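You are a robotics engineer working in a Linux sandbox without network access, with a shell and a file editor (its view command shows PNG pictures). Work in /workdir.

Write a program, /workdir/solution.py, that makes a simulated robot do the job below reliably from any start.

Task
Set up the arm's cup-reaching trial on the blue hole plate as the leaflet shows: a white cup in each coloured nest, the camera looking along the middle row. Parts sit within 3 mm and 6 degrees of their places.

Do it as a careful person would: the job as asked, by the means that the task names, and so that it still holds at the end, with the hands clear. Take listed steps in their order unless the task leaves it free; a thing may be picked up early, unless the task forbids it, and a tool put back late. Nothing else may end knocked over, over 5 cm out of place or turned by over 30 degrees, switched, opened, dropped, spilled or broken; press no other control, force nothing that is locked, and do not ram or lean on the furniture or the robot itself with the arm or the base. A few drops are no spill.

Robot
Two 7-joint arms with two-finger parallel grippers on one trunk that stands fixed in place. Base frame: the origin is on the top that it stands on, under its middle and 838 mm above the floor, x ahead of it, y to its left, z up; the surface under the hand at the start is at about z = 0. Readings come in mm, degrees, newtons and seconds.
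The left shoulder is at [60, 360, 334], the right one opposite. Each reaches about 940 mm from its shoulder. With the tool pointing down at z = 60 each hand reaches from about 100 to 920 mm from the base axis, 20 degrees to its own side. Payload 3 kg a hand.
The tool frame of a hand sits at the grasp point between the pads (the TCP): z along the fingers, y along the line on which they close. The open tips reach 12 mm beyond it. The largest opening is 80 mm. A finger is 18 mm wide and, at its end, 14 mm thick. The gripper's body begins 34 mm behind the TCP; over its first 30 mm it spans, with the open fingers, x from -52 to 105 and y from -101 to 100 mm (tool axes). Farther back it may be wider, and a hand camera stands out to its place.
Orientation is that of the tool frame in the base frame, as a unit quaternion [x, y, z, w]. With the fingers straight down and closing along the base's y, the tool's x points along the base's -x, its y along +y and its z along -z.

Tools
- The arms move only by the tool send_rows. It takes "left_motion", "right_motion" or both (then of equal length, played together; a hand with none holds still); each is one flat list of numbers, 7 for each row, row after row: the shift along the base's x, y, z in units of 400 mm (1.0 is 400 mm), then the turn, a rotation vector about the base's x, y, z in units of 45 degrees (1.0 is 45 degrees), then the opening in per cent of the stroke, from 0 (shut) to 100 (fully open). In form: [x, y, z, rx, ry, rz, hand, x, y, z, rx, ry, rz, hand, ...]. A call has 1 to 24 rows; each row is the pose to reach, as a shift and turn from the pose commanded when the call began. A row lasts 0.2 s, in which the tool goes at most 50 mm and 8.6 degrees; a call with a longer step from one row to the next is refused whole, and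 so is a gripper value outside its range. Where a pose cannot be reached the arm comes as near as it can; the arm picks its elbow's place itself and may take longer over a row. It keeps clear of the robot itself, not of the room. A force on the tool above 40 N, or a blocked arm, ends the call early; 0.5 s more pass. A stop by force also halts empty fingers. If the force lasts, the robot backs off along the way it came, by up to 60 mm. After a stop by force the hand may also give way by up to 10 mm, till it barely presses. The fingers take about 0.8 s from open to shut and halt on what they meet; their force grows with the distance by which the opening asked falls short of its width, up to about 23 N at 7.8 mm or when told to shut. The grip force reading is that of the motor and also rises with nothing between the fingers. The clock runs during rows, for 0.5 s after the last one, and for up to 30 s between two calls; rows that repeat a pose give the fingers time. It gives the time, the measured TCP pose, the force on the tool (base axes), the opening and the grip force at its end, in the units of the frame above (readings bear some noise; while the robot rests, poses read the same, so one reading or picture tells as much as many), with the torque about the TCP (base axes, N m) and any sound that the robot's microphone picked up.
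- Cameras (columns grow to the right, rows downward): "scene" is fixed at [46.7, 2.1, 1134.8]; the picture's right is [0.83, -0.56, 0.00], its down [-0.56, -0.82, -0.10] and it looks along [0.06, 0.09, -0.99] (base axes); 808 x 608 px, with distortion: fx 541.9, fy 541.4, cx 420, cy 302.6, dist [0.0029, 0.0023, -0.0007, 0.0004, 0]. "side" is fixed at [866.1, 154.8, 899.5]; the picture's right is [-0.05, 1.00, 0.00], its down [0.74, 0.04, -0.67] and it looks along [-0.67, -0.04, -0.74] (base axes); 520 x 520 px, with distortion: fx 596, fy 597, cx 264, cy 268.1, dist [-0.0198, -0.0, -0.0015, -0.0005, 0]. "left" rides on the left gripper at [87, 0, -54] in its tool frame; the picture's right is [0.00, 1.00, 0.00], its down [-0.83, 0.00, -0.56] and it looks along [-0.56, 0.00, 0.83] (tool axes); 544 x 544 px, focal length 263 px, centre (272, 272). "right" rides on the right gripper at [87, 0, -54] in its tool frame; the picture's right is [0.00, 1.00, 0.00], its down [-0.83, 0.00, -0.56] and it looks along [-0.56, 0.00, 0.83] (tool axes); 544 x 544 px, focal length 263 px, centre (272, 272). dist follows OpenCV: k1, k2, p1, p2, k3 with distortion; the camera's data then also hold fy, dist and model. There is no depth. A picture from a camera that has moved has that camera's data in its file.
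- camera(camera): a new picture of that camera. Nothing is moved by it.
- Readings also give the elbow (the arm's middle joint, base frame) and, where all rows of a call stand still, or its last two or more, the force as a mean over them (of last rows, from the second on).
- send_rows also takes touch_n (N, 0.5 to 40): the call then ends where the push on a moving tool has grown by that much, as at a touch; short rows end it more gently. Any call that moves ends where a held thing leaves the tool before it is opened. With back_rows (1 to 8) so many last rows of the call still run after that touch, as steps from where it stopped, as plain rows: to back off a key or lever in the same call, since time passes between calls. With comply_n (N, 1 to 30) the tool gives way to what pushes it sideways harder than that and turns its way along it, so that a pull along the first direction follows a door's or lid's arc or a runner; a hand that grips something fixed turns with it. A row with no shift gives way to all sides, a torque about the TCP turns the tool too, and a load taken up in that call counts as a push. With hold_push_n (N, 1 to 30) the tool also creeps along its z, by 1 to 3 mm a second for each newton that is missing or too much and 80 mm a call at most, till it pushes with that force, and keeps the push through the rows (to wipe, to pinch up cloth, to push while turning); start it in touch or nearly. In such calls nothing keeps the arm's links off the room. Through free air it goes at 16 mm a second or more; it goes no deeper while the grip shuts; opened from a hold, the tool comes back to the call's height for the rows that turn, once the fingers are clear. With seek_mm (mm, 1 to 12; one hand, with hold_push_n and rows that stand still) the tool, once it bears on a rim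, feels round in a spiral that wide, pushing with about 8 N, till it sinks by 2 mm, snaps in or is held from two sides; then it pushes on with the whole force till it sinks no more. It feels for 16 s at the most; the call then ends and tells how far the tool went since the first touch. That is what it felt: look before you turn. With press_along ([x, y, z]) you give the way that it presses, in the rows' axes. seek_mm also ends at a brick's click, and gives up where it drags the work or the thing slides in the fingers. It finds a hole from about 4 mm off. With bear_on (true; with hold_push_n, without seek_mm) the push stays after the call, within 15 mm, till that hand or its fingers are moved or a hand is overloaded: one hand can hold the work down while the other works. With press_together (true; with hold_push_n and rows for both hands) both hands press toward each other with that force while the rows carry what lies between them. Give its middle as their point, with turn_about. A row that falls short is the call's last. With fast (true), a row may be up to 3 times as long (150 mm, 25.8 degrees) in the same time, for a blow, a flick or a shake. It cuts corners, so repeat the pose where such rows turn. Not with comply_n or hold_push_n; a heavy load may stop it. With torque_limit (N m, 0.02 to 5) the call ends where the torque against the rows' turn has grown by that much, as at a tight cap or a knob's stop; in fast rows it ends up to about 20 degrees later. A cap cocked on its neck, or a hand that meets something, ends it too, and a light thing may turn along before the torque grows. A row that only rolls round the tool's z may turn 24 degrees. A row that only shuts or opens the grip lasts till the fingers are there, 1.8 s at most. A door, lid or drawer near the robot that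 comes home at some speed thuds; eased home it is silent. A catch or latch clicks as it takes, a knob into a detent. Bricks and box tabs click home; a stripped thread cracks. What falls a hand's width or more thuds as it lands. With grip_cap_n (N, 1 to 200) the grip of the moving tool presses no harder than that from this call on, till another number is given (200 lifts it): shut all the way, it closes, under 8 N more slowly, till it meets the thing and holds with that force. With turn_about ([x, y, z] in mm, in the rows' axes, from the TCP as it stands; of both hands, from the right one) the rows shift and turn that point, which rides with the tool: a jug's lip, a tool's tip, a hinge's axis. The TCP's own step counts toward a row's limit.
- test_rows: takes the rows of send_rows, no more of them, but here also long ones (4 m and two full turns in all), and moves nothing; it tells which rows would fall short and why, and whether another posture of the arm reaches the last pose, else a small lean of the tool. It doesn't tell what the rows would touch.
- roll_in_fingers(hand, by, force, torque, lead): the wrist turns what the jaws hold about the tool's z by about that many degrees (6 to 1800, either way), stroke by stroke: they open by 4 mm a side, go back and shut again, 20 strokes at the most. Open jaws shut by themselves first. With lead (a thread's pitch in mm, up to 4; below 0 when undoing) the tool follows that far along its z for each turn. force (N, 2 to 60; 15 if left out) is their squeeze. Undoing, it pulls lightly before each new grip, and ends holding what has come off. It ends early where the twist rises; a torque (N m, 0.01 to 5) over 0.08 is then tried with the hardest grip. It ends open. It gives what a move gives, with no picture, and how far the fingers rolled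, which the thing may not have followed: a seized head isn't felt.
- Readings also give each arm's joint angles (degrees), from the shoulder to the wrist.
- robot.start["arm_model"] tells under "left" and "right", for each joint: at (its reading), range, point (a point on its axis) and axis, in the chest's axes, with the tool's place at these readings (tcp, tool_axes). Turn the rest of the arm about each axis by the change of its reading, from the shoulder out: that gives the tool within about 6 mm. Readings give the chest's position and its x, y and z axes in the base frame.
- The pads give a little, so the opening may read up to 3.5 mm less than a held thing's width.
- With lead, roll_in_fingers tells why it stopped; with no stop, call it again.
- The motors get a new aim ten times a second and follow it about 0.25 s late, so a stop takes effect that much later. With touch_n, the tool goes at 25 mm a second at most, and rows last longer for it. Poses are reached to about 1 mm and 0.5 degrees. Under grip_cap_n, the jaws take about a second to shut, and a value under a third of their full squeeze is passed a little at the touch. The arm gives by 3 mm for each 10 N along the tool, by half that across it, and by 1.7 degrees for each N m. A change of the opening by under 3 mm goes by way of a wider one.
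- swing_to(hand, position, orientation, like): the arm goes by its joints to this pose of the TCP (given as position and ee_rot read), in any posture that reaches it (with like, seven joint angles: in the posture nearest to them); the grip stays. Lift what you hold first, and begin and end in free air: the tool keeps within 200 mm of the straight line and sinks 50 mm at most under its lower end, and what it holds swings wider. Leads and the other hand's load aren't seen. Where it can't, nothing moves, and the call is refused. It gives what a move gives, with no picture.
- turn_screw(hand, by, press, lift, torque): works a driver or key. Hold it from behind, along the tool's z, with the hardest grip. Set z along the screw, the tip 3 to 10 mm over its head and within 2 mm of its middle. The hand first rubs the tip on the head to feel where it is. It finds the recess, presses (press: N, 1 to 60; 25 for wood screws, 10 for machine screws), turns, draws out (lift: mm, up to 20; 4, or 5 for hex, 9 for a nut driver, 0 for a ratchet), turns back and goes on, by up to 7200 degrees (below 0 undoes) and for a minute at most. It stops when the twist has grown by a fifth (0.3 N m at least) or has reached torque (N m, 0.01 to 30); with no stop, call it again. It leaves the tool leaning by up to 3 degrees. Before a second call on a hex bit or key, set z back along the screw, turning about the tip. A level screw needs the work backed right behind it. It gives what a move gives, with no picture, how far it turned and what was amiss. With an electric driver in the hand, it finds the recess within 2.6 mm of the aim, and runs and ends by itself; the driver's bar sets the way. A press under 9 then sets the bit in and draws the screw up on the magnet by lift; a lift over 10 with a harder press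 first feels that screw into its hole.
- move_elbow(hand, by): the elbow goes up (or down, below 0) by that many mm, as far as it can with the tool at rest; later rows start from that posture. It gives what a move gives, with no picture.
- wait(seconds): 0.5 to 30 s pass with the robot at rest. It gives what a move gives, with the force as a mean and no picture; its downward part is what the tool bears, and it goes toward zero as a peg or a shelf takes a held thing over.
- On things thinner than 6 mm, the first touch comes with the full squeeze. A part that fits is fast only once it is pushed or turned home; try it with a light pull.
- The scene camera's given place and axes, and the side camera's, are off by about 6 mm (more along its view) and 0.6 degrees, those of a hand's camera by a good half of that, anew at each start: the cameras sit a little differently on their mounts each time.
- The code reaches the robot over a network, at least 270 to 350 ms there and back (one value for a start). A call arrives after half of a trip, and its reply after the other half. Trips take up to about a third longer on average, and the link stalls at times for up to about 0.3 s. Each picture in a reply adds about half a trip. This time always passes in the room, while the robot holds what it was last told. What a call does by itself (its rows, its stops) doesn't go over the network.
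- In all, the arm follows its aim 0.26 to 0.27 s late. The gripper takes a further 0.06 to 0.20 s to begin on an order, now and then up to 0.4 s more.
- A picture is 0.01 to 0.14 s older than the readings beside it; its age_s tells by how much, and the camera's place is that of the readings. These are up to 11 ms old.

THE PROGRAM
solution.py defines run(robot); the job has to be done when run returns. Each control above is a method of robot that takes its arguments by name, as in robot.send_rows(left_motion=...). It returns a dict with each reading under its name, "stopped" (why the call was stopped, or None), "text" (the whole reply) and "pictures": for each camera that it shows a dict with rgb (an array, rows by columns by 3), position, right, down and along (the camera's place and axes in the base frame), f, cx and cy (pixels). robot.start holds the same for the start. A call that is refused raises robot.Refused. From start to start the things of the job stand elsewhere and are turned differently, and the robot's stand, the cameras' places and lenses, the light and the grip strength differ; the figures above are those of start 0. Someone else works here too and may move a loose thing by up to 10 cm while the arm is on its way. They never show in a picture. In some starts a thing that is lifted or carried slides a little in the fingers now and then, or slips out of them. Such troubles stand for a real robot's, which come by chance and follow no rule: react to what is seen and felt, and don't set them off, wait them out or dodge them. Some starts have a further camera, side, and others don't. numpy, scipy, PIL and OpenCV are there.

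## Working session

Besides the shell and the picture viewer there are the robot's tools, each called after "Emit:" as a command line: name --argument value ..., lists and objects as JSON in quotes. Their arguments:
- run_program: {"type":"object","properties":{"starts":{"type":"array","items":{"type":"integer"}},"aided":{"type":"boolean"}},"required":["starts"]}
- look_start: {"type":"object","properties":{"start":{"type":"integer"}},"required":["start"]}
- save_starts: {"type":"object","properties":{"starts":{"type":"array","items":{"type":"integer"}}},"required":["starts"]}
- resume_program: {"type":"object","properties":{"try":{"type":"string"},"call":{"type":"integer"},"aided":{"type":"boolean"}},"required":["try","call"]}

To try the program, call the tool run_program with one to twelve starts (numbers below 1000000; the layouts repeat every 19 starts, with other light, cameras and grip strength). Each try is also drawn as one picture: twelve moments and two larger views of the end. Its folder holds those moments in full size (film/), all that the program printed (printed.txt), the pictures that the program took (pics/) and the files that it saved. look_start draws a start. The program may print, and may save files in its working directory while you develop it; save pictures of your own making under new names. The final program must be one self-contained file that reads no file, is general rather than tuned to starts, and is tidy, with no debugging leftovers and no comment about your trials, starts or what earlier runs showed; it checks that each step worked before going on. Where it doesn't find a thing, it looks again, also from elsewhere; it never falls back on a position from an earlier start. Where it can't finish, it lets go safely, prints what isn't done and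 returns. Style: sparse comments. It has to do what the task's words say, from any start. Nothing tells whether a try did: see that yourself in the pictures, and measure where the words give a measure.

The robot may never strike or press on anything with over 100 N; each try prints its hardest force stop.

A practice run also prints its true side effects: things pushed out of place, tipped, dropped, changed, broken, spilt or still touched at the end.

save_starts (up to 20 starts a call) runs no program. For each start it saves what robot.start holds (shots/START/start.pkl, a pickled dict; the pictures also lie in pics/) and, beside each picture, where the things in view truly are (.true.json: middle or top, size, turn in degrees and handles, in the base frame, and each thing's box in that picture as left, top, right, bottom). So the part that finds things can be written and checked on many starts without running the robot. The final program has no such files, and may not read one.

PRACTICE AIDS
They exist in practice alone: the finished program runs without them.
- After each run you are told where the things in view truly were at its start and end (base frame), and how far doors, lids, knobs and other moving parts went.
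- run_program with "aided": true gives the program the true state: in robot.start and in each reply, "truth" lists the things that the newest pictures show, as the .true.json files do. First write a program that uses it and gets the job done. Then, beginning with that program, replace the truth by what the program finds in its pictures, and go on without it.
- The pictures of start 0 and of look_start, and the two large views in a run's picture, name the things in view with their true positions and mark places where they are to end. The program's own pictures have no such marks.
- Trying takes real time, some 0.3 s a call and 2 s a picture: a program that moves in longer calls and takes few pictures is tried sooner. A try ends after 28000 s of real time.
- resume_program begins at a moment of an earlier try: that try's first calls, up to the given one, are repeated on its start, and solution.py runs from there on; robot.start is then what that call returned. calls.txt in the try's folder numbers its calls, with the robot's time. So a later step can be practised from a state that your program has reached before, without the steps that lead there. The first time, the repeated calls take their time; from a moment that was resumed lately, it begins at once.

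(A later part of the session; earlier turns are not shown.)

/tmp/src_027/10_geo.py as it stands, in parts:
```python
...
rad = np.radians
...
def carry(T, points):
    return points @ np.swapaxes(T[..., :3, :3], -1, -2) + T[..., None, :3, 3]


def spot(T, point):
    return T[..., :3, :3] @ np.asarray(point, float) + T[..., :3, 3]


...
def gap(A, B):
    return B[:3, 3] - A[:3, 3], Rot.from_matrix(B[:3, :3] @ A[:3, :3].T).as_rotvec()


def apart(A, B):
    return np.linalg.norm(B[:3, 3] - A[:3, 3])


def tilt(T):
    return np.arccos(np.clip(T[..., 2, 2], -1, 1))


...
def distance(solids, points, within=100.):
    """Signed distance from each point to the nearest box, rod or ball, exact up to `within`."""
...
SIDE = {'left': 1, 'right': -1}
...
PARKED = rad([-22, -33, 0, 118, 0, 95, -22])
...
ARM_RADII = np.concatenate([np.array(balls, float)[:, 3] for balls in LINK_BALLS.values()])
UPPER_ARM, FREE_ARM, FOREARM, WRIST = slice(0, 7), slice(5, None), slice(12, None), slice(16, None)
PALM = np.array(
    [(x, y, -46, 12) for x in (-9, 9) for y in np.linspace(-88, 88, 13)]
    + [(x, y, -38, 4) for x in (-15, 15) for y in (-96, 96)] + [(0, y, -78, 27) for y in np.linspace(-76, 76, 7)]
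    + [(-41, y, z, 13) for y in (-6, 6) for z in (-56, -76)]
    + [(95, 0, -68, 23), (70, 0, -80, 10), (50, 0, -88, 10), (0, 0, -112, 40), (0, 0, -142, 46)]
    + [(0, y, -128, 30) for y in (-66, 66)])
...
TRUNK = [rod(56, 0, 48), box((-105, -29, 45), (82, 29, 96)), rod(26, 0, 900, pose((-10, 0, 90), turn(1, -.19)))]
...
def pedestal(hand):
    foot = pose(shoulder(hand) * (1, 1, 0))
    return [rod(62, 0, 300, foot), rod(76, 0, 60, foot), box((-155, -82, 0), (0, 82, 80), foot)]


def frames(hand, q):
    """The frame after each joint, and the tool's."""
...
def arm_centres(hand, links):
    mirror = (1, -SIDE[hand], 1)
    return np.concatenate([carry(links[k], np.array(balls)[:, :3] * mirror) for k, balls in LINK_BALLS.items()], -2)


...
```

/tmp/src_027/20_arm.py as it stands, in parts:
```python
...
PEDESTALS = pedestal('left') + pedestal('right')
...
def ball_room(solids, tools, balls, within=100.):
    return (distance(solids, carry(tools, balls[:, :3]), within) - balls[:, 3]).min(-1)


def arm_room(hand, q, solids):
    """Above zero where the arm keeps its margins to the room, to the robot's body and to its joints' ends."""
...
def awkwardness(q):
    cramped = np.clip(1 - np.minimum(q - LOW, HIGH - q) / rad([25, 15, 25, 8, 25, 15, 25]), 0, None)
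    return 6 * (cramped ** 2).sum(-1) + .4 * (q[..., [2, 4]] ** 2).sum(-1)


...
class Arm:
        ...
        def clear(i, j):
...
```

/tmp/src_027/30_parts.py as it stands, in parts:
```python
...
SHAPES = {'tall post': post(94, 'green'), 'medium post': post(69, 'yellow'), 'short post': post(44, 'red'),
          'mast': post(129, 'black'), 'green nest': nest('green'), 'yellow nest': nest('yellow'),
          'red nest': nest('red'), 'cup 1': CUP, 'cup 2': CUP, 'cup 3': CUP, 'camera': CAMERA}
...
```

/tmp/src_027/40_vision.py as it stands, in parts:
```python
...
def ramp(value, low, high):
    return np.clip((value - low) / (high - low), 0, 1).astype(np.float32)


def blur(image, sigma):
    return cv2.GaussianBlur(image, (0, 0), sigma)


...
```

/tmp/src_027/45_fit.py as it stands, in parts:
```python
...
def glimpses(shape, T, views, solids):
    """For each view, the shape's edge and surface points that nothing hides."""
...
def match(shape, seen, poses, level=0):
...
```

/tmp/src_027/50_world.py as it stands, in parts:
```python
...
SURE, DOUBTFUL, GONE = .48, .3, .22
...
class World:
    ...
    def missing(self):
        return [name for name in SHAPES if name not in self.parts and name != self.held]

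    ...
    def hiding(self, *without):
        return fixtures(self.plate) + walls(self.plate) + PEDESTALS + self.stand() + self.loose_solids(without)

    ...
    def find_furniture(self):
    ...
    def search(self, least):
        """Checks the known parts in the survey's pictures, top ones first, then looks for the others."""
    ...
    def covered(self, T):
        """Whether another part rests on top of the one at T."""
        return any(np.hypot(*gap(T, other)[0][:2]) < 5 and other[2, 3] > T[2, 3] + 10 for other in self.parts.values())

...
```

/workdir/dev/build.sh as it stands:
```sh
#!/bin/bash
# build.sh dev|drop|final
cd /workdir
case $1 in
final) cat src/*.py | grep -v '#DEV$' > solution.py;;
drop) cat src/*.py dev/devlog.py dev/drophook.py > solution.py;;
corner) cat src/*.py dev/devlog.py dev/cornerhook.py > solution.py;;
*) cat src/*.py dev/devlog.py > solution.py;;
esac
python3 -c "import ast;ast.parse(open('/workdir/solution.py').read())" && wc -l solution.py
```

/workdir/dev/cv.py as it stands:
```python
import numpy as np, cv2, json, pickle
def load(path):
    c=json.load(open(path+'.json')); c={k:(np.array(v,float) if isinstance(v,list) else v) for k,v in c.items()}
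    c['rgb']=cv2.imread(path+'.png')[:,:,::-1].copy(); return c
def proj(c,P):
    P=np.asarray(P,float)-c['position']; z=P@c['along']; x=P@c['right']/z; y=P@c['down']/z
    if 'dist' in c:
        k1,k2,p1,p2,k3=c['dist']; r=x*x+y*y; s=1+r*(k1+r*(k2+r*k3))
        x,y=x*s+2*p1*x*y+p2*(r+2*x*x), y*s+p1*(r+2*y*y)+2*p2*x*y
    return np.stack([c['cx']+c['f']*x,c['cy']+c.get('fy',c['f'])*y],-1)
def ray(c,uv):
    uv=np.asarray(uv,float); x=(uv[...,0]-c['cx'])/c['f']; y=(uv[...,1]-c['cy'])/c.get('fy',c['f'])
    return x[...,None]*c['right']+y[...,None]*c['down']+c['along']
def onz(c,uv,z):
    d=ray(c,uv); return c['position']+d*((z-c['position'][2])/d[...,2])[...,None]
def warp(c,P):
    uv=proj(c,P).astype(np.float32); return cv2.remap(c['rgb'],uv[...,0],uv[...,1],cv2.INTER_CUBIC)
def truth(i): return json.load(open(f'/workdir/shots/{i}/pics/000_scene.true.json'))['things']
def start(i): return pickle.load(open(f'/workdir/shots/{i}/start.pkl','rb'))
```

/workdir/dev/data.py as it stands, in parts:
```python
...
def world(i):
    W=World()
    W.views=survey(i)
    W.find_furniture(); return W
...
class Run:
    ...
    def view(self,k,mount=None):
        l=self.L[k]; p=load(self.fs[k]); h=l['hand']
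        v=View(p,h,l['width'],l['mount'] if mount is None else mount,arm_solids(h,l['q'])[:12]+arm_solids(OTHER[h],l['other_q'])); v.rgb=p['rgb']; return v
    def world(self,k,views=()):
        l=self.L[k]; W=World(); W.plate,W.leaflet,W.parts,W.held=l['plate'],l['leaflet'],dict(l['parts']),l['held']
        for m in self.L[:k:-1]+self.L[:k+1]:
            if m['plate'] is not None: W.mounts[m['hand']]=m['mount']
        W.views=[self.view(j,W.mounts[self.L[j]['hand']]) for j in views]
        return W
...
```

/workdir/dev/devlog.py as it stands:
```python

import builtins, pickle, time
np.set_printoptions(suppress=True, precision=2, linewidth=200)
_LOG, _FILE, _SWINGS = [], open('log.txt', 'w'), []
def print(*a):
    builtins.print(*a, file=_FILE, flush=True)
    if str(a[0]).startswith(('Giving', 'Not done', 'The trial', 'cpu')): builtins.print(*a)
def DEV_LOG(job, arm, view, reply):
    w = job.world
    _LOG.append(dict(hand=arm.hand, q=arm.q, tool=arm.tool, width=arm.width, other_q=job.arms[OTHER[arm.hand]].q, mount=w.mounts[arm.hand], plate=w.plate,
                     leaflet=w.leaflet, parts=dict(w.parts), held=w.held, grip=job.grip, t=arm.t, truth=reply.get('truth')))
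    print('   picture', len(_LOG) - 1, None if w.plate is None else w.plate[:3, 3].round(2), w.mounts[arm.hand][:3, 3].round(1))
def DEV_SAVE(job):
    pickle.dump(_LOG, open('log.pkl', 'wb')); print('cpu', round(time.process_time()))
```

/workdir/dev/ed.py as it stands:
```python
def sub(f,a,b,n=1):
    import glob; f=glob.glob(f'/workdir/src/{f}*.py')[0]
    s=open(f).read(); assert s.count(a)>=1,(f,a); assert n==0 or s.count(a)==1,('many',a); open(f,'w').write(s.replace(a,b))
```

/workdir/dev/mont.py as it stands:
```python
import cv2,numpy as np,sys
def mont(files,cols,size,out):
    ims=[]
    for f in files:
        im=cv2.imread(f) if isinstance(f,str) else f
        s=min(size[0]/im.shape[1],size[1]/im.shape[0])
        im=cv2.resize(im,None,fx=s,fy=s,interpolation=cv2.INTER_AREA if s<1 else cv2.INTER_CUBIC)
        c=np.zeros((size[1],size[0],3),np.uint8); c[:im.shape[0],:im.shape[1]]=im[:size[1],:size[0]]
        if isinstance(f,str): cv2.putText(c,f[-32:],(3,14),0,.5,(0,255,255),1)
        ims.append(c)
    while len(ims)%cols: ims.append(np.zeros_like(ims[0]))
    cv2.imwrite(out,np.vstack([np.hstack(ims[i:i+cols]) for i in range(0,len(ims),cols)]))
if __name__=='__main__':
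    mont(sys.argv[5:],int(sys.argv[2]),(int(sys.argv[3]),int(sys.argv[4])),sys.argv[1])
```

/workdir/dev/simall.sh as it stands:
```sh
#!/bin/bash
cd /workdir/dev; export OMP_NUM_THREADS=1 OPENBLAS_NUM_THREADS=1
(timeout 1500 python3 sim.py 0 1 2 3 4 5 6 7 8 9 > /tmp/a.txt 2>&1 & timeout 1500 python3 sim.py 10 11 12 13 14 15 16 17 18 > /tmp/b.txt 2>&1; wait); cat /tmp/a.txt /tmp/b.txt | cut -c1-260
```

View /tmp/x1.png

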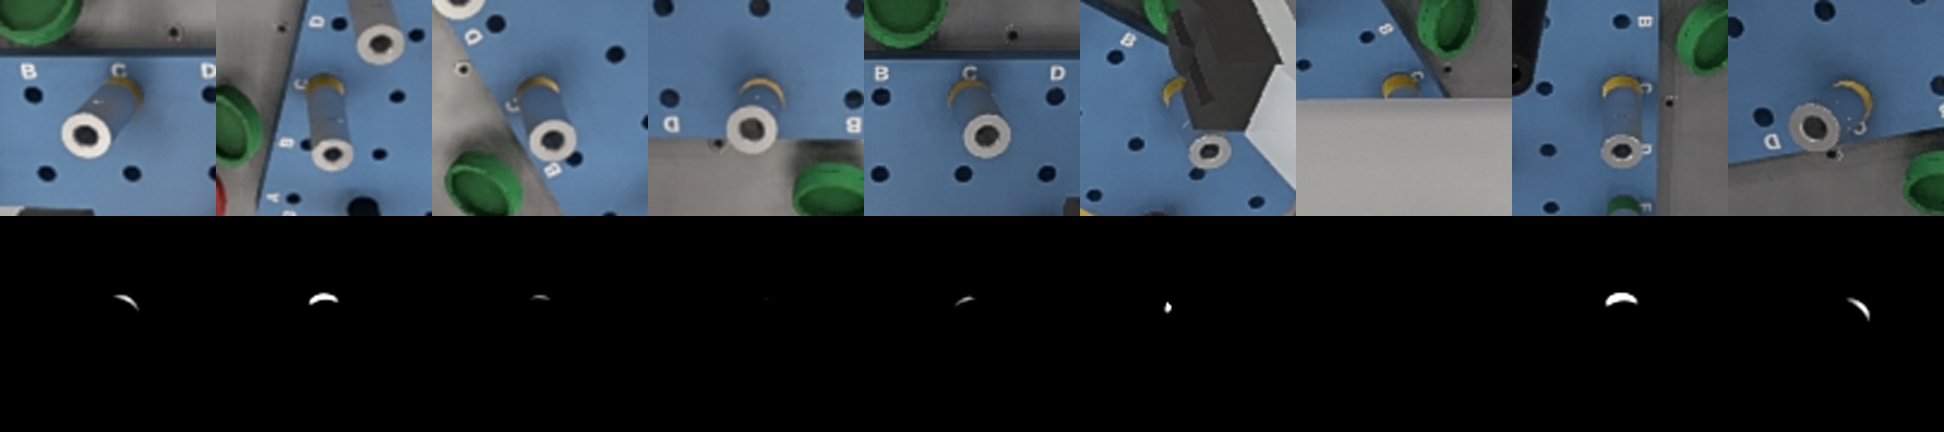

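```bash
cd /workdir/dev; export OMP_NUM_THREADS=1 OPENBLAS_NUM_THREADS=1; cat > x2.py <<'E'
from data import *
import data
def variant(amount,sigma,pre=.7):
    def paint_maps(rgb):
        rgb = blur(rgb.astype(np.float32), pre) + 6
        upper = rgb[:340:4, ::4].reshape(-1, 3)
        grey = np.median(upper[upper.max(1) < 1.4 * upper.min(1)], 0)
        logs=np.log(rgb / grey); logs=logs+amount*(logs-blur(logs,sigma))
        r, g, b = logs.transpose(2, 0, 1)
        return {'red': ramp(r - g, .3, .55) * ramp(g - b, .45, .25),
                'yellow': ramp(g - b, .25, .55) * ramp(r - g, -.05, .05),
                'green': ramp(g - r, .12, .35) * ramp(g - b, -.05, .08)}
    return paint_maps
VAR=[variant(0,1),variant(.7,2),variant(1.2,2),variant(1.,3),variant(2,1.5)]
out=collections.defaultdict(list)
for d in sorted(glob.glob('/workdir/runs/02[5-8]*')):
    R=Run(os.path.basename(d)); groups=[];cur=[]
    for k,l in enumerate(R.L):
        if l['tool'][2,3]>240 and not l['held']: cur.append(k)
        else:
            if len(cur)>=8: groups.append(cur[-9:])
            cur=[]
    for g in groups:
        k=min(g[-1]+1,len(R.L)-1); W=R.world(k)
        names=[n for n in W.parts if ('post' in n or 'nest' in n) and not W.covered(W.parts[n])]
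        if not any('post' in n for n in names): continue
        views=[R.view(j,W.mounts[R.L[j]['hand']]) for j in g]
        seen={n:glimpses(SHAPES[n],W.parts[n],views,W.hiding(n)) for n in names}
        wrong={}
        for n in names:
            for m in ('tall post','medium post','short post'):
                if m!=n and 'post' in n:
                    T=W.parts[n]
                    if tilt(T)<.1: wrong[n,m]=(T,glimpses(SHAPES[m],T,views,W.hiding(n)))
        res=collections.defaultdict(list)
        for f in VAR:
            for v in views: v.paints.update({p:np.uint8(im*v.open) for p,im in f(v.rgb).items()})
            for n in names: res[n,'plate' if W.parts[n][2,3]>2 else 'table'].append(match(SHAPES[n],seen[n],W.parts[n][None])[0])
            for (n,m),(T,s) in wrong.items(): res['WRONG '+m,n].append(match(SHAPES[m],s,T[None])[0])
        for key,v in res.items(): out[key].append(v)
for key,v in sorted(out.items()):
    v=np.array(v); print(key,len(v),'min',v.min(0),'med',np.median(v,0),'max',v.max(0))
E
timeout 570 python3 x2.py
```

```text
('WRONG medium post', 'short post') 32 min [0.07 0.06 0.06 0.06 0.06] med [0.09 0.09 0.09 0.09 0.09] max [0.1 0.1 0.1 0.1 0.1]
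('WRONG medium post', 'tall post') 33 min [0.08 0.08 0.08 0.08 0.08] med [0.09 0.09 0.09 0.09 0.09] max [0.14 0.14 0.14 0.14 0.14]
('WRONG short post', 'medium post') 35 min [0.06 0.06 0.06 0.06 0.06] med [0.09 0.09 0.09 0.09 0.09] max [0.12 0.12 0.12 0.12 0.12]
('WRONG short post', 'tall post') 33 min [0.07 0.07 0.07 0.07 0.07] med [0.08 0.08 0.08 0.08 0.08] max [0.13 0.13 0.13 0.13 0.13]
('WRONG tall post', 'medium post') 35 min [0.06 0.06 0.06 0.06 0.06] med [0.08 0.08 0.08 0.08 0.08] max [0.12 0.12 0.12 0.12 0.12]
('WRONG tall post', 'short post') 32 min [0.05 0.05 0.05 0.05 0.05] med [0.08 0.08 0.08 0.08 0.08] max [0.09 0.09 0.09 0.09 0.09]
('green nest', 'plate') 12 min [0.61 0.61 0.61 0.61 0.61] med [0.64 0.64 0.64 0.64 0.64] max [0.67 0.67 0.67 0.67 0.67]
('green nest', 'table') 29 min [0.5 0.5 0.5 0.5 0.5] med [0.66 0.66 0.66 0.66 0.66] max [0.72 0.72 0.72 0.72 0.72]
('medium post', 'plate') 16 min [0.26 0.39 0.43 0.45 0.44] med [0.41 0.48 0.49 0.49 0.49] max [0.49 0.56 0.6  0.6  0.6 ]
('medium post', 'table') 23 min [0.4  0.41 0.41 0.41 0.41] med [0.52 0.58 0.58 0.58 0.58] max [0.62 0.65 0.65 0.65 0.65]
('red nest', 'plate') 18 min [0.63 0.63 0.63 0.63 0.63] med [0.68 0.68 0.68 0.68 0.68] max [0.72 0.72 0.72 0.72 0.72]
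('red nest', 'table') 23 min [0.65 0.65 0.65 0.65 0.65] med [0.73 0.73 0.73 0.73 0.73] max [0.75 0.75 0.75 0.75 0.75]
('short post', 'plate') 8 min [0.35 0.39 0.39 0.39 0.39] med [0.4  0.47 0.51 0.53 0.52] max [0.55 0.59 0.61 0.63 0.61]
('short post', 'table') 26 min [0.39 0.45 0.48 0.49 0.48] med [0.55 0.58 0.59 0.59 0.59] max [0.66 0.65 0.65 0.65 0.66]
('tall post', 'plate') 24 min [0.41 0.41 0.41 0.41 0.41] med [0.52 0.54 0.55 0.55 0.55] max [0.6  0.63 0.63 0.63 0.63]
('tall post', 'table') 17 min [0.42 0.46 0.49 0.51 0.5 ] med [0.6  0.62 0.63 0.62 0.63] max [0.69 0.7  0.72 0.72 0.72]
('yellow nest', 'plate') 22 min [0.6 0.6 0.6 0.6 0.6] med [0.65 0.65 0.65 0.65 0.65] max [0.73 0.73 0.73 0.73 0.73]
('yellow nest', 'table') 19 min [0.63 0.63 0.63 0.63 0.63] med [0.68 0.68 0.68 0.68 0.68] max [0.73 0.73 0.73 0.73 0.73]
```

```bash
cd /workdir/dev; export OMP_NUM_THREADS=1 OPENBLAS_NUM_THREADS=1; cat > x3.py <<'E'
"""re-runs the first survey's search (and the later ones from scratch) on logged pictures; compares with the logged result"""
from data import *
import data,builtins
lines=[]
data.print=lambda *a: lines.append(a)
def groups_of(R):
    groups=[];cur=[]
    for k,l in enumerate(R.L):
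        if l['tool'][2,3]>240 and not l['held']: cur.append(k)
        else:
            if len(cur)>=8: groups.append(cur)
            cur=[]
    return groups
for d in sorted(sum([glob.glob('/workdir/runs/'+p) for p in sys.argv[1:]],[])):
    R=Run(os.path.basename(d))
    for n,g in enumerate(groups_of(R)):
        ref=R.world(g[-1]+1); t0=time.time(); lines.clear()
        if n==0:
            W=World(); W.views=[R.view(j,np.eye(4)) for j in g[:9]]; W.find_furniture()
            s=f'plate {gap(ref.plate,W.plate)[0].round(1)} leaf {apart(ref.leaflet,W.leaflet):.0f}'
        else:
            W=R.world(g[0],g[:9]); s=f'again {W.missing()}'
        W.search(DOUBTFUL)
        bad=[(m,round(min([np.linalg.norm(spot(T-U,SHAPES[m].middle)) for o,U in ref.parts.items() if SHAPES[o] is SHAPES[m]] or [999]),1)) for m,T in W.parts.items()]
        builtins.print(os.path.basename(d),g[0],s,'missing',W.missing(),'off',[b for b in bad if b[1]>2.5],'low',sorted((float(a[2]),a[1]) for a in lines)[:2],f'{time.time()-t0:.0f}s',flush=True)
E
python3 - <<'E'
from ed import sub
sub('40','''    r, g, b = np.log(rgb / grey).transpose(2, 0, 1)
    light, tint = np.maximum(np.maximum(r, g), b), np.maximum(np.maximum(r, g), b) - np.minimum(np.minimum(r, g), b)
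''','''    shades = np.log(rgb / grey)
    light, tint = shades.max(2), np.ptp(shades, axis=2)
    r, g, b = (2 * shades - blur(shades, 3.)).transpose(2, 0, 1)  # sharpened, as the posts' bands are thin
''')
sub('60','''    costs = costs[order] + .5 * awkwardness(passed).max(1) + 20 * (jerk - rad(9)).clip(0)
    costs[(arm_room(hand, passed, solids).min(1) < 0) | (jerk > rad(16))] = np.inf
''','''    room = arm_room(hand, passed, solids).min(1)
    costs = costs[order] + .5 * awkwardness(passed).max(1) + 20 * (jerk - rad(9)).clip(0) + .15 * (10 - room).clip(0)
    costs[(room < 0) | (jerk > rad(16))] = np.inf
''')
E
(timeout 570 python3 x3.py '028*' '025*' > /tmp/xa.txt 2>&1 & timeout 570 python3 x3.py '027*' '026*' > /tmp/xb.txt 2>&1; wait); cat /tmp/xa.txt /tmp/xb.txt | cut -c1-200
```

```text
025_start139 0 plate [ 0.  -0.1  0. ] leaf 2 missing [] off [] low [(0.61, 'cup 3'), (0.61, 'short post')] 22s
025_start139 25 again ['yellow nest'] missing [] off [] low [(0.55, 'medium post'), (0.57, 'tall post')] 7s
025_start159 0 plate [ 0.1 -0.1  0. ] leaf 0 missing [] off [] low [(0.57, 'camera'), (0.6, 'cup 3')] 22s
025_start161 0 plate [-0.1  0.2  0. ] leaf 1 missing [] off [] low [(0.59, 'tall post'), (0.62, 'medium post')] 21s
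025_start162 0 plate [0. 0. 0.] leaf 0 missing [] off [] low [(0.39, 'short post'), (0.47, 'tall post')] 33s
025_start163 0 plate [-0.   0.3  0. ] leaf 0 missing [] off [] low [(0.52, 'medium post'), (0.57, 'tall post')] 21s
025_start163 34 again [] missing [] off [] low [(-0.06, 'camera'), (0.52, 'camera')] 6s
025_start163 53 again ['cup 2'] missing [] off [] low [(0.64, 'cup 3'), (0.68, 'cup 2')] 5s
025_start165 0 plate [-0.  -0.2  0. ] leaf 0 missing [] off [] low [(0.52, 'tall post'), (0.58, 'cup 3')] 19s
028_start231 0 plate [0.1 0.  0. ] leaf 0 missing [] off [] low [(0.59, 'camera'), (0.6, 'short post')] 18s
028_start231 22 again ['red nest'] missing [] off [] low [(0.51, 'medium post'), (0.58, 'camera')] 5s
028_start231 35 again [] missing [] off [] low [(0.5, 'medium post'), (0.56, 'yellow nest')] 4s
028_start231 57 again [] missing [] off [] low [(0.5, 'medium post'), (0.56, 'short post')] 4s
028_start238 0 plate [ 0. -0.  0.] leaf 0 missing [] off [] low [(0.41, 'short post'), (0.43, 'tall post')] 30s
028_start238 37 again ['camera'] missing [] off [] low [(0.62, 'cup 3'), (0.64, 'camera')] 6s
028_start241 0 plate [0.1 0.1 0. ] leaf 0 missing [] off [] low [(0.42, 'tall post'), (0.59, 'cup 3')] 24s
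028_start241 28 again ['yellow nest'] missing [] off [] low [(0.48, 'medium post'), (0.6, 'cup 2')] 5s
028_start243 0 plate [-0. -0.  0.] leaf 1 missing [] off [] low [(0.57, 'camera'), (0.64, 'medium post')] 19s
028_start243 19 again ['mast'] missing [] off [] low [(0.49, 'medium post'), (0.56, 'camera')] 6s
028_start243 38 again ['green nest'] missing [] off [] low [(0.56, 'camera'), (0.57, 'tall post')] 6s
028_start243 48 again [] missing [] off [] low [(0.55, 'camera'), (0.57, 'tall post')] 4s
028_start244 0 plate [ 0. -0.  0.] leaf 0 missing [] off [] low [(0.48, 'medium post'), (0.48, 'tall post')] 24s
028_start247 0 plate [-0.  0.  0.] leaf 0 missing [] off [] low [(0.49, 'medium post'), (0.63, 'cup 3')] 19s
028_start247 16 again ['medium post'] missing [] off [] low [(0.48, 'medium post'), (0.6, 'yellow nest')] 12s
028_start247 38 again ['yellow nest'] missing [] off [] low [(0.56, 'medium post'), (0.59, 'tall post')] 6s
026_start192 0 plate [-0.   0.1  0. ] leaf 0 missing [] off [] low [(0.56, 'medium post'), (0.59, 'cup 3')] 21s
026_start198 0 plate [-0.  -0.3  0. ] leaf 1 missing [] off [] low [(0.54, 'short post'), (0.57, 'cup 3')] 21s
026_start198 22 again ['red nest'] missing [] off [] low [(0.52, 'medium post'), (0.56, 'short post')] 7s
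026_start198 32 again [] missing [] off [] low [(0.53, 'medium post'), (0.54, 'short post')] 5s
026_start198 62 again ['cup 2'] missing [] off [] low [(0.61, 'cup 3'), (0.65, 'cup 2')] 6s
026_start204 0 plate [-0.1  0.   0. ] leaf 0 missing [] off [] low [(0.59, 'cup 3'), (0.62, 'medium post')] 20s
026_start204 10 again [] missing [] off [] low [(-0.2, 'red nest'), (0.6, 'cup 3')] 6s
026_start204 32 again [] missing [] off [] low [(0.52, 'medium post'), (0.59, 'cup 3')] 5s
026_start205 0 plate [-0.  0.  0.] leaf 0 missing [] off [] low [(0.56, 'camera'), (0.6, 'cup 3')] 20s
026_start206 0 plate [-0.   0.1  0. ] leaf 0 missing [] off [] low [(0.43, 'tall post'), (0.55, 'medium post')] 24s
026_start206 42 again [] missing [] off [] low [(0.57, 'cup 3'), (0.58, 'camera')] 4s
026_start207 0 plate [ 0.1 -0.   0. ] leaf 0 missing [] off [] low [(0.56, 'medium post'), (0.58, 'camera')] 19s
026_start207 25 again ['yellow nest'] missing [] off [] low [(0.55, 'camera'), (0.55, 'medium post')] 6s
027_start208 0 plate [ 0.1 -0.   0. ] leaf 0 missing [] off [] low [(0.59, 'cup 3'), (0.59, 'tall post')] 18s
027_start209 0 plate [-0. -0.  0.] leaf 0 missing [] off [] low [(0.49, 'medium post'), (0.64, 'cup 3')] 19s
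027_start209 15 again ['medium post'] missing [] off [] low [(0.46, 'medium post'), (0.61, 'tall post')] 14s
027_start209 27 again ['medium post'] missing [] off [] low [(0.56, 'medium post'), (0.6, 'yellow nest')] 6s
027_start212 0 plate [-0.   0.1  0. ] leaf 0 missing [] off [] low [(0.6, 'camera'), (0.62, 'cup 3')] 18s
027_start221 0 plate [-0.  0.  0.] leaf 0 missing [] off [] low [(0.6, 'medium post'), (0.64, 'cup 3')] 18s
027_start222 0 plate [-0.1 -0.1  0. ] leaf 0 missing [] off [] low [(0.5, 'tall post'), (0.59, 'short post')] 19s
027_start225 0 plate [-0.  0.  0.] leaf 0 missing [] off [] low [(0.46, 'medium post'), (0.48, 'tall post')] 29s
027_start225 34 again ['camera'] missing [] off [] low [(0.58, 'cup 3'), (0.62, 'cup 2')] 6s
027_start225 49 again [] missing [] off [('camera', 999)] low [(0.57, 'cup 3'), (0.58, 'cup 2')] 4s
```

```bash
cd /workdir/dev; cat v18.py; cat drophook.py
```

```text
import pickle,sys,numpy as np
np.set_printoptions(suppress=True,precision=1)
rows=sum([pickle.load(open(f,'rb')) for f in sys.argv[1:]],[])
for kind in ('post','mast','nest','camera','cup'):
    r=[x for x in rows if kind in x[2]]; E=np.array([[*x[4][0],x[4][1]] for x in r]); E0=np.array([[*x[3][0],x[3][1]] for x in r]); ok=(np.abs(E).max(1)<3.5)&(np.abs(E0).max(1)<3.5)
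    print(kind,len(r),'before',np.sqrt((E0[ok]**2).mean(0)).round(2).tolist(),'after',np.sqrt((E[ok]**2).mean(0)).round(2).tolist(),'score',np.percentile([x[5] for x in r],[5,20,50]).round(2).tolist())
for x in rows:
    if max(np.abs(x[4][0]).max(),abs(x[4][1]))>3.5 or np.abs(x[3][0]).max()>3.5: print(x[0],x[1],x[2],'prior',x[3][0],round(x[3][1]),'fit',x[4][0],round(x[4][1]),round(x[5],2),round(x[6],2))

# practice only: let go of the part at a random point of its first carry
_DROP, _dropped, _take, _swing, _JOB = np.random.default_rng(), collections.Counter(), Job.take, Arm.swing, []
DROP_P = {'post': .25, 'mast': .3, 'nest': .45, 'camera': .6, 'cup': .6}
def take(self, name, plan, targets):
    _take(self, name, plan, targets)
    p = [v for k, v in DROP_P.items() if k in name][0]
    _JOB[:] = [self] if not _dropped[name] and _DROP.random() < p and sum(_dropped.values()) < 6 else []
    _dropped[name] += bool(_JOB)
def travel(self, goal, solids, _travel=Arm.travel):
    if _JOB and len(self.load):
        job = _JOB.pop(); chain = [self.q] + (self.route(goal, solids) or [goal]); u = _DROP.random() * (len(chain) - 1); k = int(u)
        for q in chain[1:k + 1] + [chain[k] + (u - k) * (chain[k + 1] - chain[k])]: self.swing(q)
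        print('DROP', job.world.held, 'from', (self.tool @ job.grip)[:3, 3].round())
        self.opening = min(80, self.width + 16); self.send(pose(_DROP.uniform(-12, 12, 3) * (1, 1, 0)) @ self.aim, [.3, .7, 1])
        raise Trouble('dropped on purpose')
    _travel(self, goal, solids)
Job.take, Arm.travel = take, travel
MOST_MOVES = 70
```

```bash
cd /workdir/dev; ./simall.sh
```

```text
0 ok 336s cpu 43 tp:l4.2 mp:l3.2*90 mp:l7.3 sp:l2.3 mm:l2.1 rn:r4.3 yn:r4.5 gn:r3.9 cc:r3.5 cc:r1.9 c2:r1.9 c3:r2.0 c1:l2.6 []
1 ok 307s cpu 53 sp:l2.4*0 tp:l2.0 mp:l1.8 sp:l2.4 mm:l2.1 rn:l3.1 yn:l3.4 gn:l3.3 cc:r4.0 c3:r2.1 c2:r2.3 c1:r2.4 ['no clear way for the right arm']
2 ok 289s cpu 38 tp:l1.8 mp:l1.3 sp:l3.0 mm:l2.2 rn:r3.2 yn:r3.1 gn:l3.1 cc:l2.6 c3:r3.8 c2:r2.3 c1:r2.7 []
3 ok 334s cpu 43 tp:l2.6 mp:r5.4 sp:l5.9 mm:l3.4 yn:l6.5 rn:r3.8 gn:l4.2 cc:r5.1 c2:r2.3 c3:l3.9 c1:l2.2 []
4 ok 288s cpu 37 tp:l7.5 mp:l1.7 sp:l1.9 mm:l2.1 rn:l2.6 yn:l2.2 gn:l5.0 cc:l2.6 c2:l2.2 c3:r2.6 c1:r2.7 []
5 ok 321s cpu 52 tp:l2.8 mp:l1.7 sp:l2.1 rn:l3.6*0 mm:l2.1 rn:r3.5 yn:r2.4 cc:r2.2*0 gn:r3.3 cc:r2.2 c2:r2.1 c3:r3.1 c1:r2.6 []
6 ok 306s cpu 39 tp:r2.9 mp:l5.3 sp:l1.9 gn:l3.3*0 mm:l1.9 rn:l3.5 yn:l2.1 gn:l2.1 cc:l2.7 c3:r3.1 c1:r2.4 c2:r2.2 []
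7 ok 325s cpu 47 tp:l1.8 mp:l1.8 sp:l2.3 mm:l2.1 rn:r3.6 yn:r2.1 gn:r3.3 cc:l6.1 cc:l2.6 c3:r3.6 c2:r2.6 c1:r2.5 []
8 ok 305s cpu 41 tp:l2.0 mp:l1.5 sp:l2.7 mm:l2.0 rn:r6.2 yn:l3.1 gn:l3.3 cc:l6.5 cc:l3.0 c3:l2.2 c1:l1.6 c2:l2.1 []
9 ok 289s cpu 41 tp:l1.7 mp:l1.2 sp:l2.2 mm:l2.1 rn:l2.3 yn:r6.2 gn:r3.9 cc:r4.2 c2:r1.6 c1:r2.4 c3:r2.8 []
10 ok 342s cpu 48 tp:l2.6*90 tp:l7.0 mp:l2.4 sp:l3.8*90 sp:r8.0 mm:r2.2 rn:r3.8 yn:r2.3 gn:r3.0 cc:l3.6 c2:l2.0 c1:l1.8 c3:r4.0 []
11 ok 318s cpu 54 tp:l1.7 mp:l1.7 sp:l2.0 mm:l2.1 rn:l2.3 yn:l4.0 gn:r3.6 cc:r6.6 cc:l3.5 c2:l2.6 c3:l3.5 c1:l2.1 []
12 ok 296s cpu 40 tp:l1.8 mp:r6.1 sp:l3.6 mm:l2.2 rn:l2.3 yn:r3.9 gn:r3.9 cc:r3.3 c2:r1.6 c1:r2.4 c3:r2.4 []
13 ok 317s cpu 39 tp:l3.8*90 tp:l7.0 mp:l1.7 sp:l4.6 mm:l2.1 rn:r5.3 yn:r2.3 gn:r2.8 cc:r2.6 c3:r4.2 c1:r2.4 c2:r3.1 []
14 ok 284s cpu 41 tp:l2.3 mp:l1.2 sp:l1.9 mm:l2.1 rn:l2.3 yn:l3.7 gn:l2.3 cc:r4.1 c3:l5.5 c2:l2.2 c1:l2.7 []
15 ok 317s cpu 44 tp:l1.8 mp:l5.3 sp:l2.5 mm:l2.2 rn:l2.2 yn:l3.0 gn:r3.3 cc:l8.4 cc:r2.7 c1:r2.0 c2:r2.0 c3:r3.2 []
16 ok 353s cpu 68 tp:l2.7*90 tp:l6.7 mp:l1.9 sp:l2.4 mm:l2.1 rn:l2.2 yn:l3.2 gn:l2.5 cc:r11.5*93 cc:r6.6 cc:r2.5 c2:r2.2 c1:r2.3 c3:r3.9 []
17 ok 286s cpu 40 tp:l1.7 mp:l1.7 sp:l2.6 mm:l2.1 rn:l2.4 yn:l3.0 gn:l3.0 cc:l8.4 c2:r3.0 c3:r2.7 c1:r2.5 []
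18 ok 309s cpu 41 tp:l2.0 mp:l4.3 sp:l2.6 yn:r3.8*0 mm:r1.8 rn:r3.1 yn:l3.2 gn:l2.2 cc:r3.5 c2:r2.7 c1:l2.7 c3:l5.5 []
```

```bash
cd /workdir/dev; grep -n "def distance" -A6 ../src/10_geo.py; export OMP_NUM_THREADS=1 OPENBLAS_NUM_THREADS=1; python3 - <<'E'
from data import *
for hand in SIDE:
    q=PARKED; links = frames(hand, q)
    centres, palm = arm_centres(hand, links), carry(links[7], PALM[:, :3]); solids=TRUNK
    print([(distance(solids, centres[..., FREE_ARM, :]) - ARM_RADII[FREE_ARM]).min(-1) - 10,
        (distance(pedestal(hand), centres[..., FOREARM, :]) - ARM_RADII[FOREARM]).min(-1) - 35,
        ball_room(PEDESTALS, links[7], PALM) - 45,
        ball_room(TRUNK, links[7], PALM) - 10])
E
```

```text
88:def distance(solids, points, within=100.):
89-    """Signed distance from each point to the nearest box, rod or ball, exact up to `within`."""
90-    flat = np.ascontiguousarray(points.reshape(-1, 3).T, np.float32)
91-    best = np.full(flat.shape[1], within, np.float32)
92-    low, high = flat.min(1), flat.max(1)
93-    for T, half in solids:
94-        if np.linalg.norm(np.clip(T[:3, 3], low, high) - T[:3, 3]) > np.linalg.norm(half) + within:
[np.float64(30.0), np.float64(7.0), np.float64(9.0), np.float64(44.0)]
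[np.float64(30.0), np.float64(7.0), np.float64(9.0), np.float64(44.0)]
```

```bash
cd /workdir/dev; python3 - <<'E'
from ed import sub
sub('60','.15 * (10 - room).clip(0)','.25 * (6 - room).clip(0)')
E
./simall.sh
```

```text
0 ok 338s cpu 27 tp:l3.2 mp:l2.3*90 mp:l6.4 sp:l1.5 mm:l1.2 rn:r3.4 yn:r3.7 gn:r3.2 cc:r2.6 cc:r1.0 c2:r1.0 c3:r1.1 c1:l1.8 []
1 ok 312s cpu 32 sp:l1.5*0 tp:l1.1 mp:l0.9 sp:l1.5 mm:l1.2 rn:l2.5 yn:l3.3 gn:l2.3 cc:r3.1 c3:r1.1 c2:r1.4 c1:r1.6 []
2 ok 284s cpu 27 tp:l0.9 mp:l0.4 sp:l2.2 mm:l1.2 rn:r2.5 yn:r2.7 gn:r2.3 cc:r1.3 c3:r2.4 c2:r1.4 c1:r1.7 []
3 ok 335s cpu 35 tp:l1.7 mp:r4.5 sp:l5.2 mm:l2.5 yn:l6.1 rn:r2.9 gn:l3.3 cc:r4.1 c2:r1.5 c3:l3.0 c1:l1.3 []
4 ok 291s cpu 26 tp:l6.6 mp:l0.9 sp:l1.2 mm:l1.2 rn:l2.7 yn:l2.0 gn:l4.1 cc:l1.7 c2:l1.5 c3:l1.6 c1:l1.8 []
5 ok 324s cpu 37 tp:l1.9 mp:l0.9 sp:l1.4 rn:l2.9*0 mm:l1.2 rn:r2.6 yn:r1.6 cc:r1.3*0 gn:r2.4 cc:r1.3 c2:r1.2 c3:r2.1 c1:r1.7 []
6 ok 310s cpu 31 tp:r2.0 mp:l4.2 sp:l1.2 gn:r2.4*0 mm:r1.2 rn:r2.9 yn:r1.2 gn:r1.7 cc:r1.5 c3:r1.2 c1:r1.5 c2:r1.3 []
7 ok 320s cpu 27 tp:l1.0 mp:l1.1 sp:l1.4 mm:l1.2 rn:l2.0 yn:l1.6 gn:l2.4 cc:l5.0 cc:l1.7 c3:r3.3 c2:r1.7 c1:r1.6 []
8 ok 305s cpu 22 tp:l1.1 mp:l0.6 sp:l1.9 mm:l1.2 rn:r5.3 yn:l2.2 gn:l2.4 cc:l5.6 cc:l2.1 c3:l1.3 c1:l0.7 c2:l1.2 []
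9 ok 292s cpu 24 tp:l0.9 mp:l0.4 sp:l1.7 mm:l1.2 rn:l1.4 yn:r5.3 gn:r3.0 cc:r3.3 c2:r0.8 c1:r1.5 c3:r1.9 []
10 ok 343s cpu 34 tp:l1.7*90 tp:l6.1 mp:l1.5 sp:l2.9*90 sp:r7.1 mm:r1.4 rn:r2.9 yn:r1.5 gn:r2.3 cc:l2.7 c2:l1.3 c1:l1.5 c3:r3.1 []
11 ok 314s cpu 36 tp:l0.8 mp:l1.0 sp:l1.2 mm:l1.2 rn:l1.4 yn:l3.1 gn:r2.8 cc:r6.2 cc:r0.8 c2:r1.2 c3:r1.8 c1:r1.7 []
12 ok 298s cpu 25 tp:l0.9 mp:r5.2 sp:l2.7 mm:l1.3 rn:l1.4 yn:r3.2 gn:r3.0 cc:r2.4 c2:r0.9 c1:r1.5 c3:r1.5 []
13 ok 337s cpu 30 tp:l2.9*90 tp:l6.1 mp:l1.0 sp:l2.8 mm:l1.0 rn:r4.4 yn:r1.6 gn:l2.3 cc:l2.2 c3:r4.1 c1:r1.5 c2:r2.2 []
14 ok 296s cpu 28 tp:l1.4 mp:l0.4 sp:l1.1 mm:l1.2 rn:l1.4 yn:r3.0 gn:l2.3 cc:r3.2 c3:l4.6 c2:l1.4 c1:l1.8 []
15 ok 323s cpu 31 tp:l0.9 mp:l4.4 sp:l1.6 mm:l1.3 rn:l1.4 yn:l2.7 gn:r2.5 cc:l7.5 cc:r1.8 c1:r1.2 c2:r1.1 c3:r2.1 []
16 ok 355s cpu 41 tp:l1.8*90 tp:l5.8 mp:l1.0 sp:l1.6 mm:l1.2 rn:l1.5 yn:l2.4 gn:l1.6 cc:r10.9*93 cc:r5.7 cc:r1.6 c2:r1.3 c1:r1.4 c3:r3.4 []
17 ok 285s cpu 23 tp:l1.0 mp:l0.8 sp:l1.6 mm:l1.2 rn:l1.5 yn:l2.0 gn:l1.8 cc:l7.5 c2:r2.2 c3:r1.9 c1:r1.6 []
18 ok 303s cpu 23 tp:l1.1 mp:l3.3 sp:l1.7 yn:r3.0*0 mm:r1.4 rn:r2.2 yn:r1.8 gn:r1.5 cc:r2.1 c2:r2.1 c1:l1.8 c3:l4.6 []
```

```bash
cd /workdir; dev/build.sh drop
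```

```text
1892 solution.py
```

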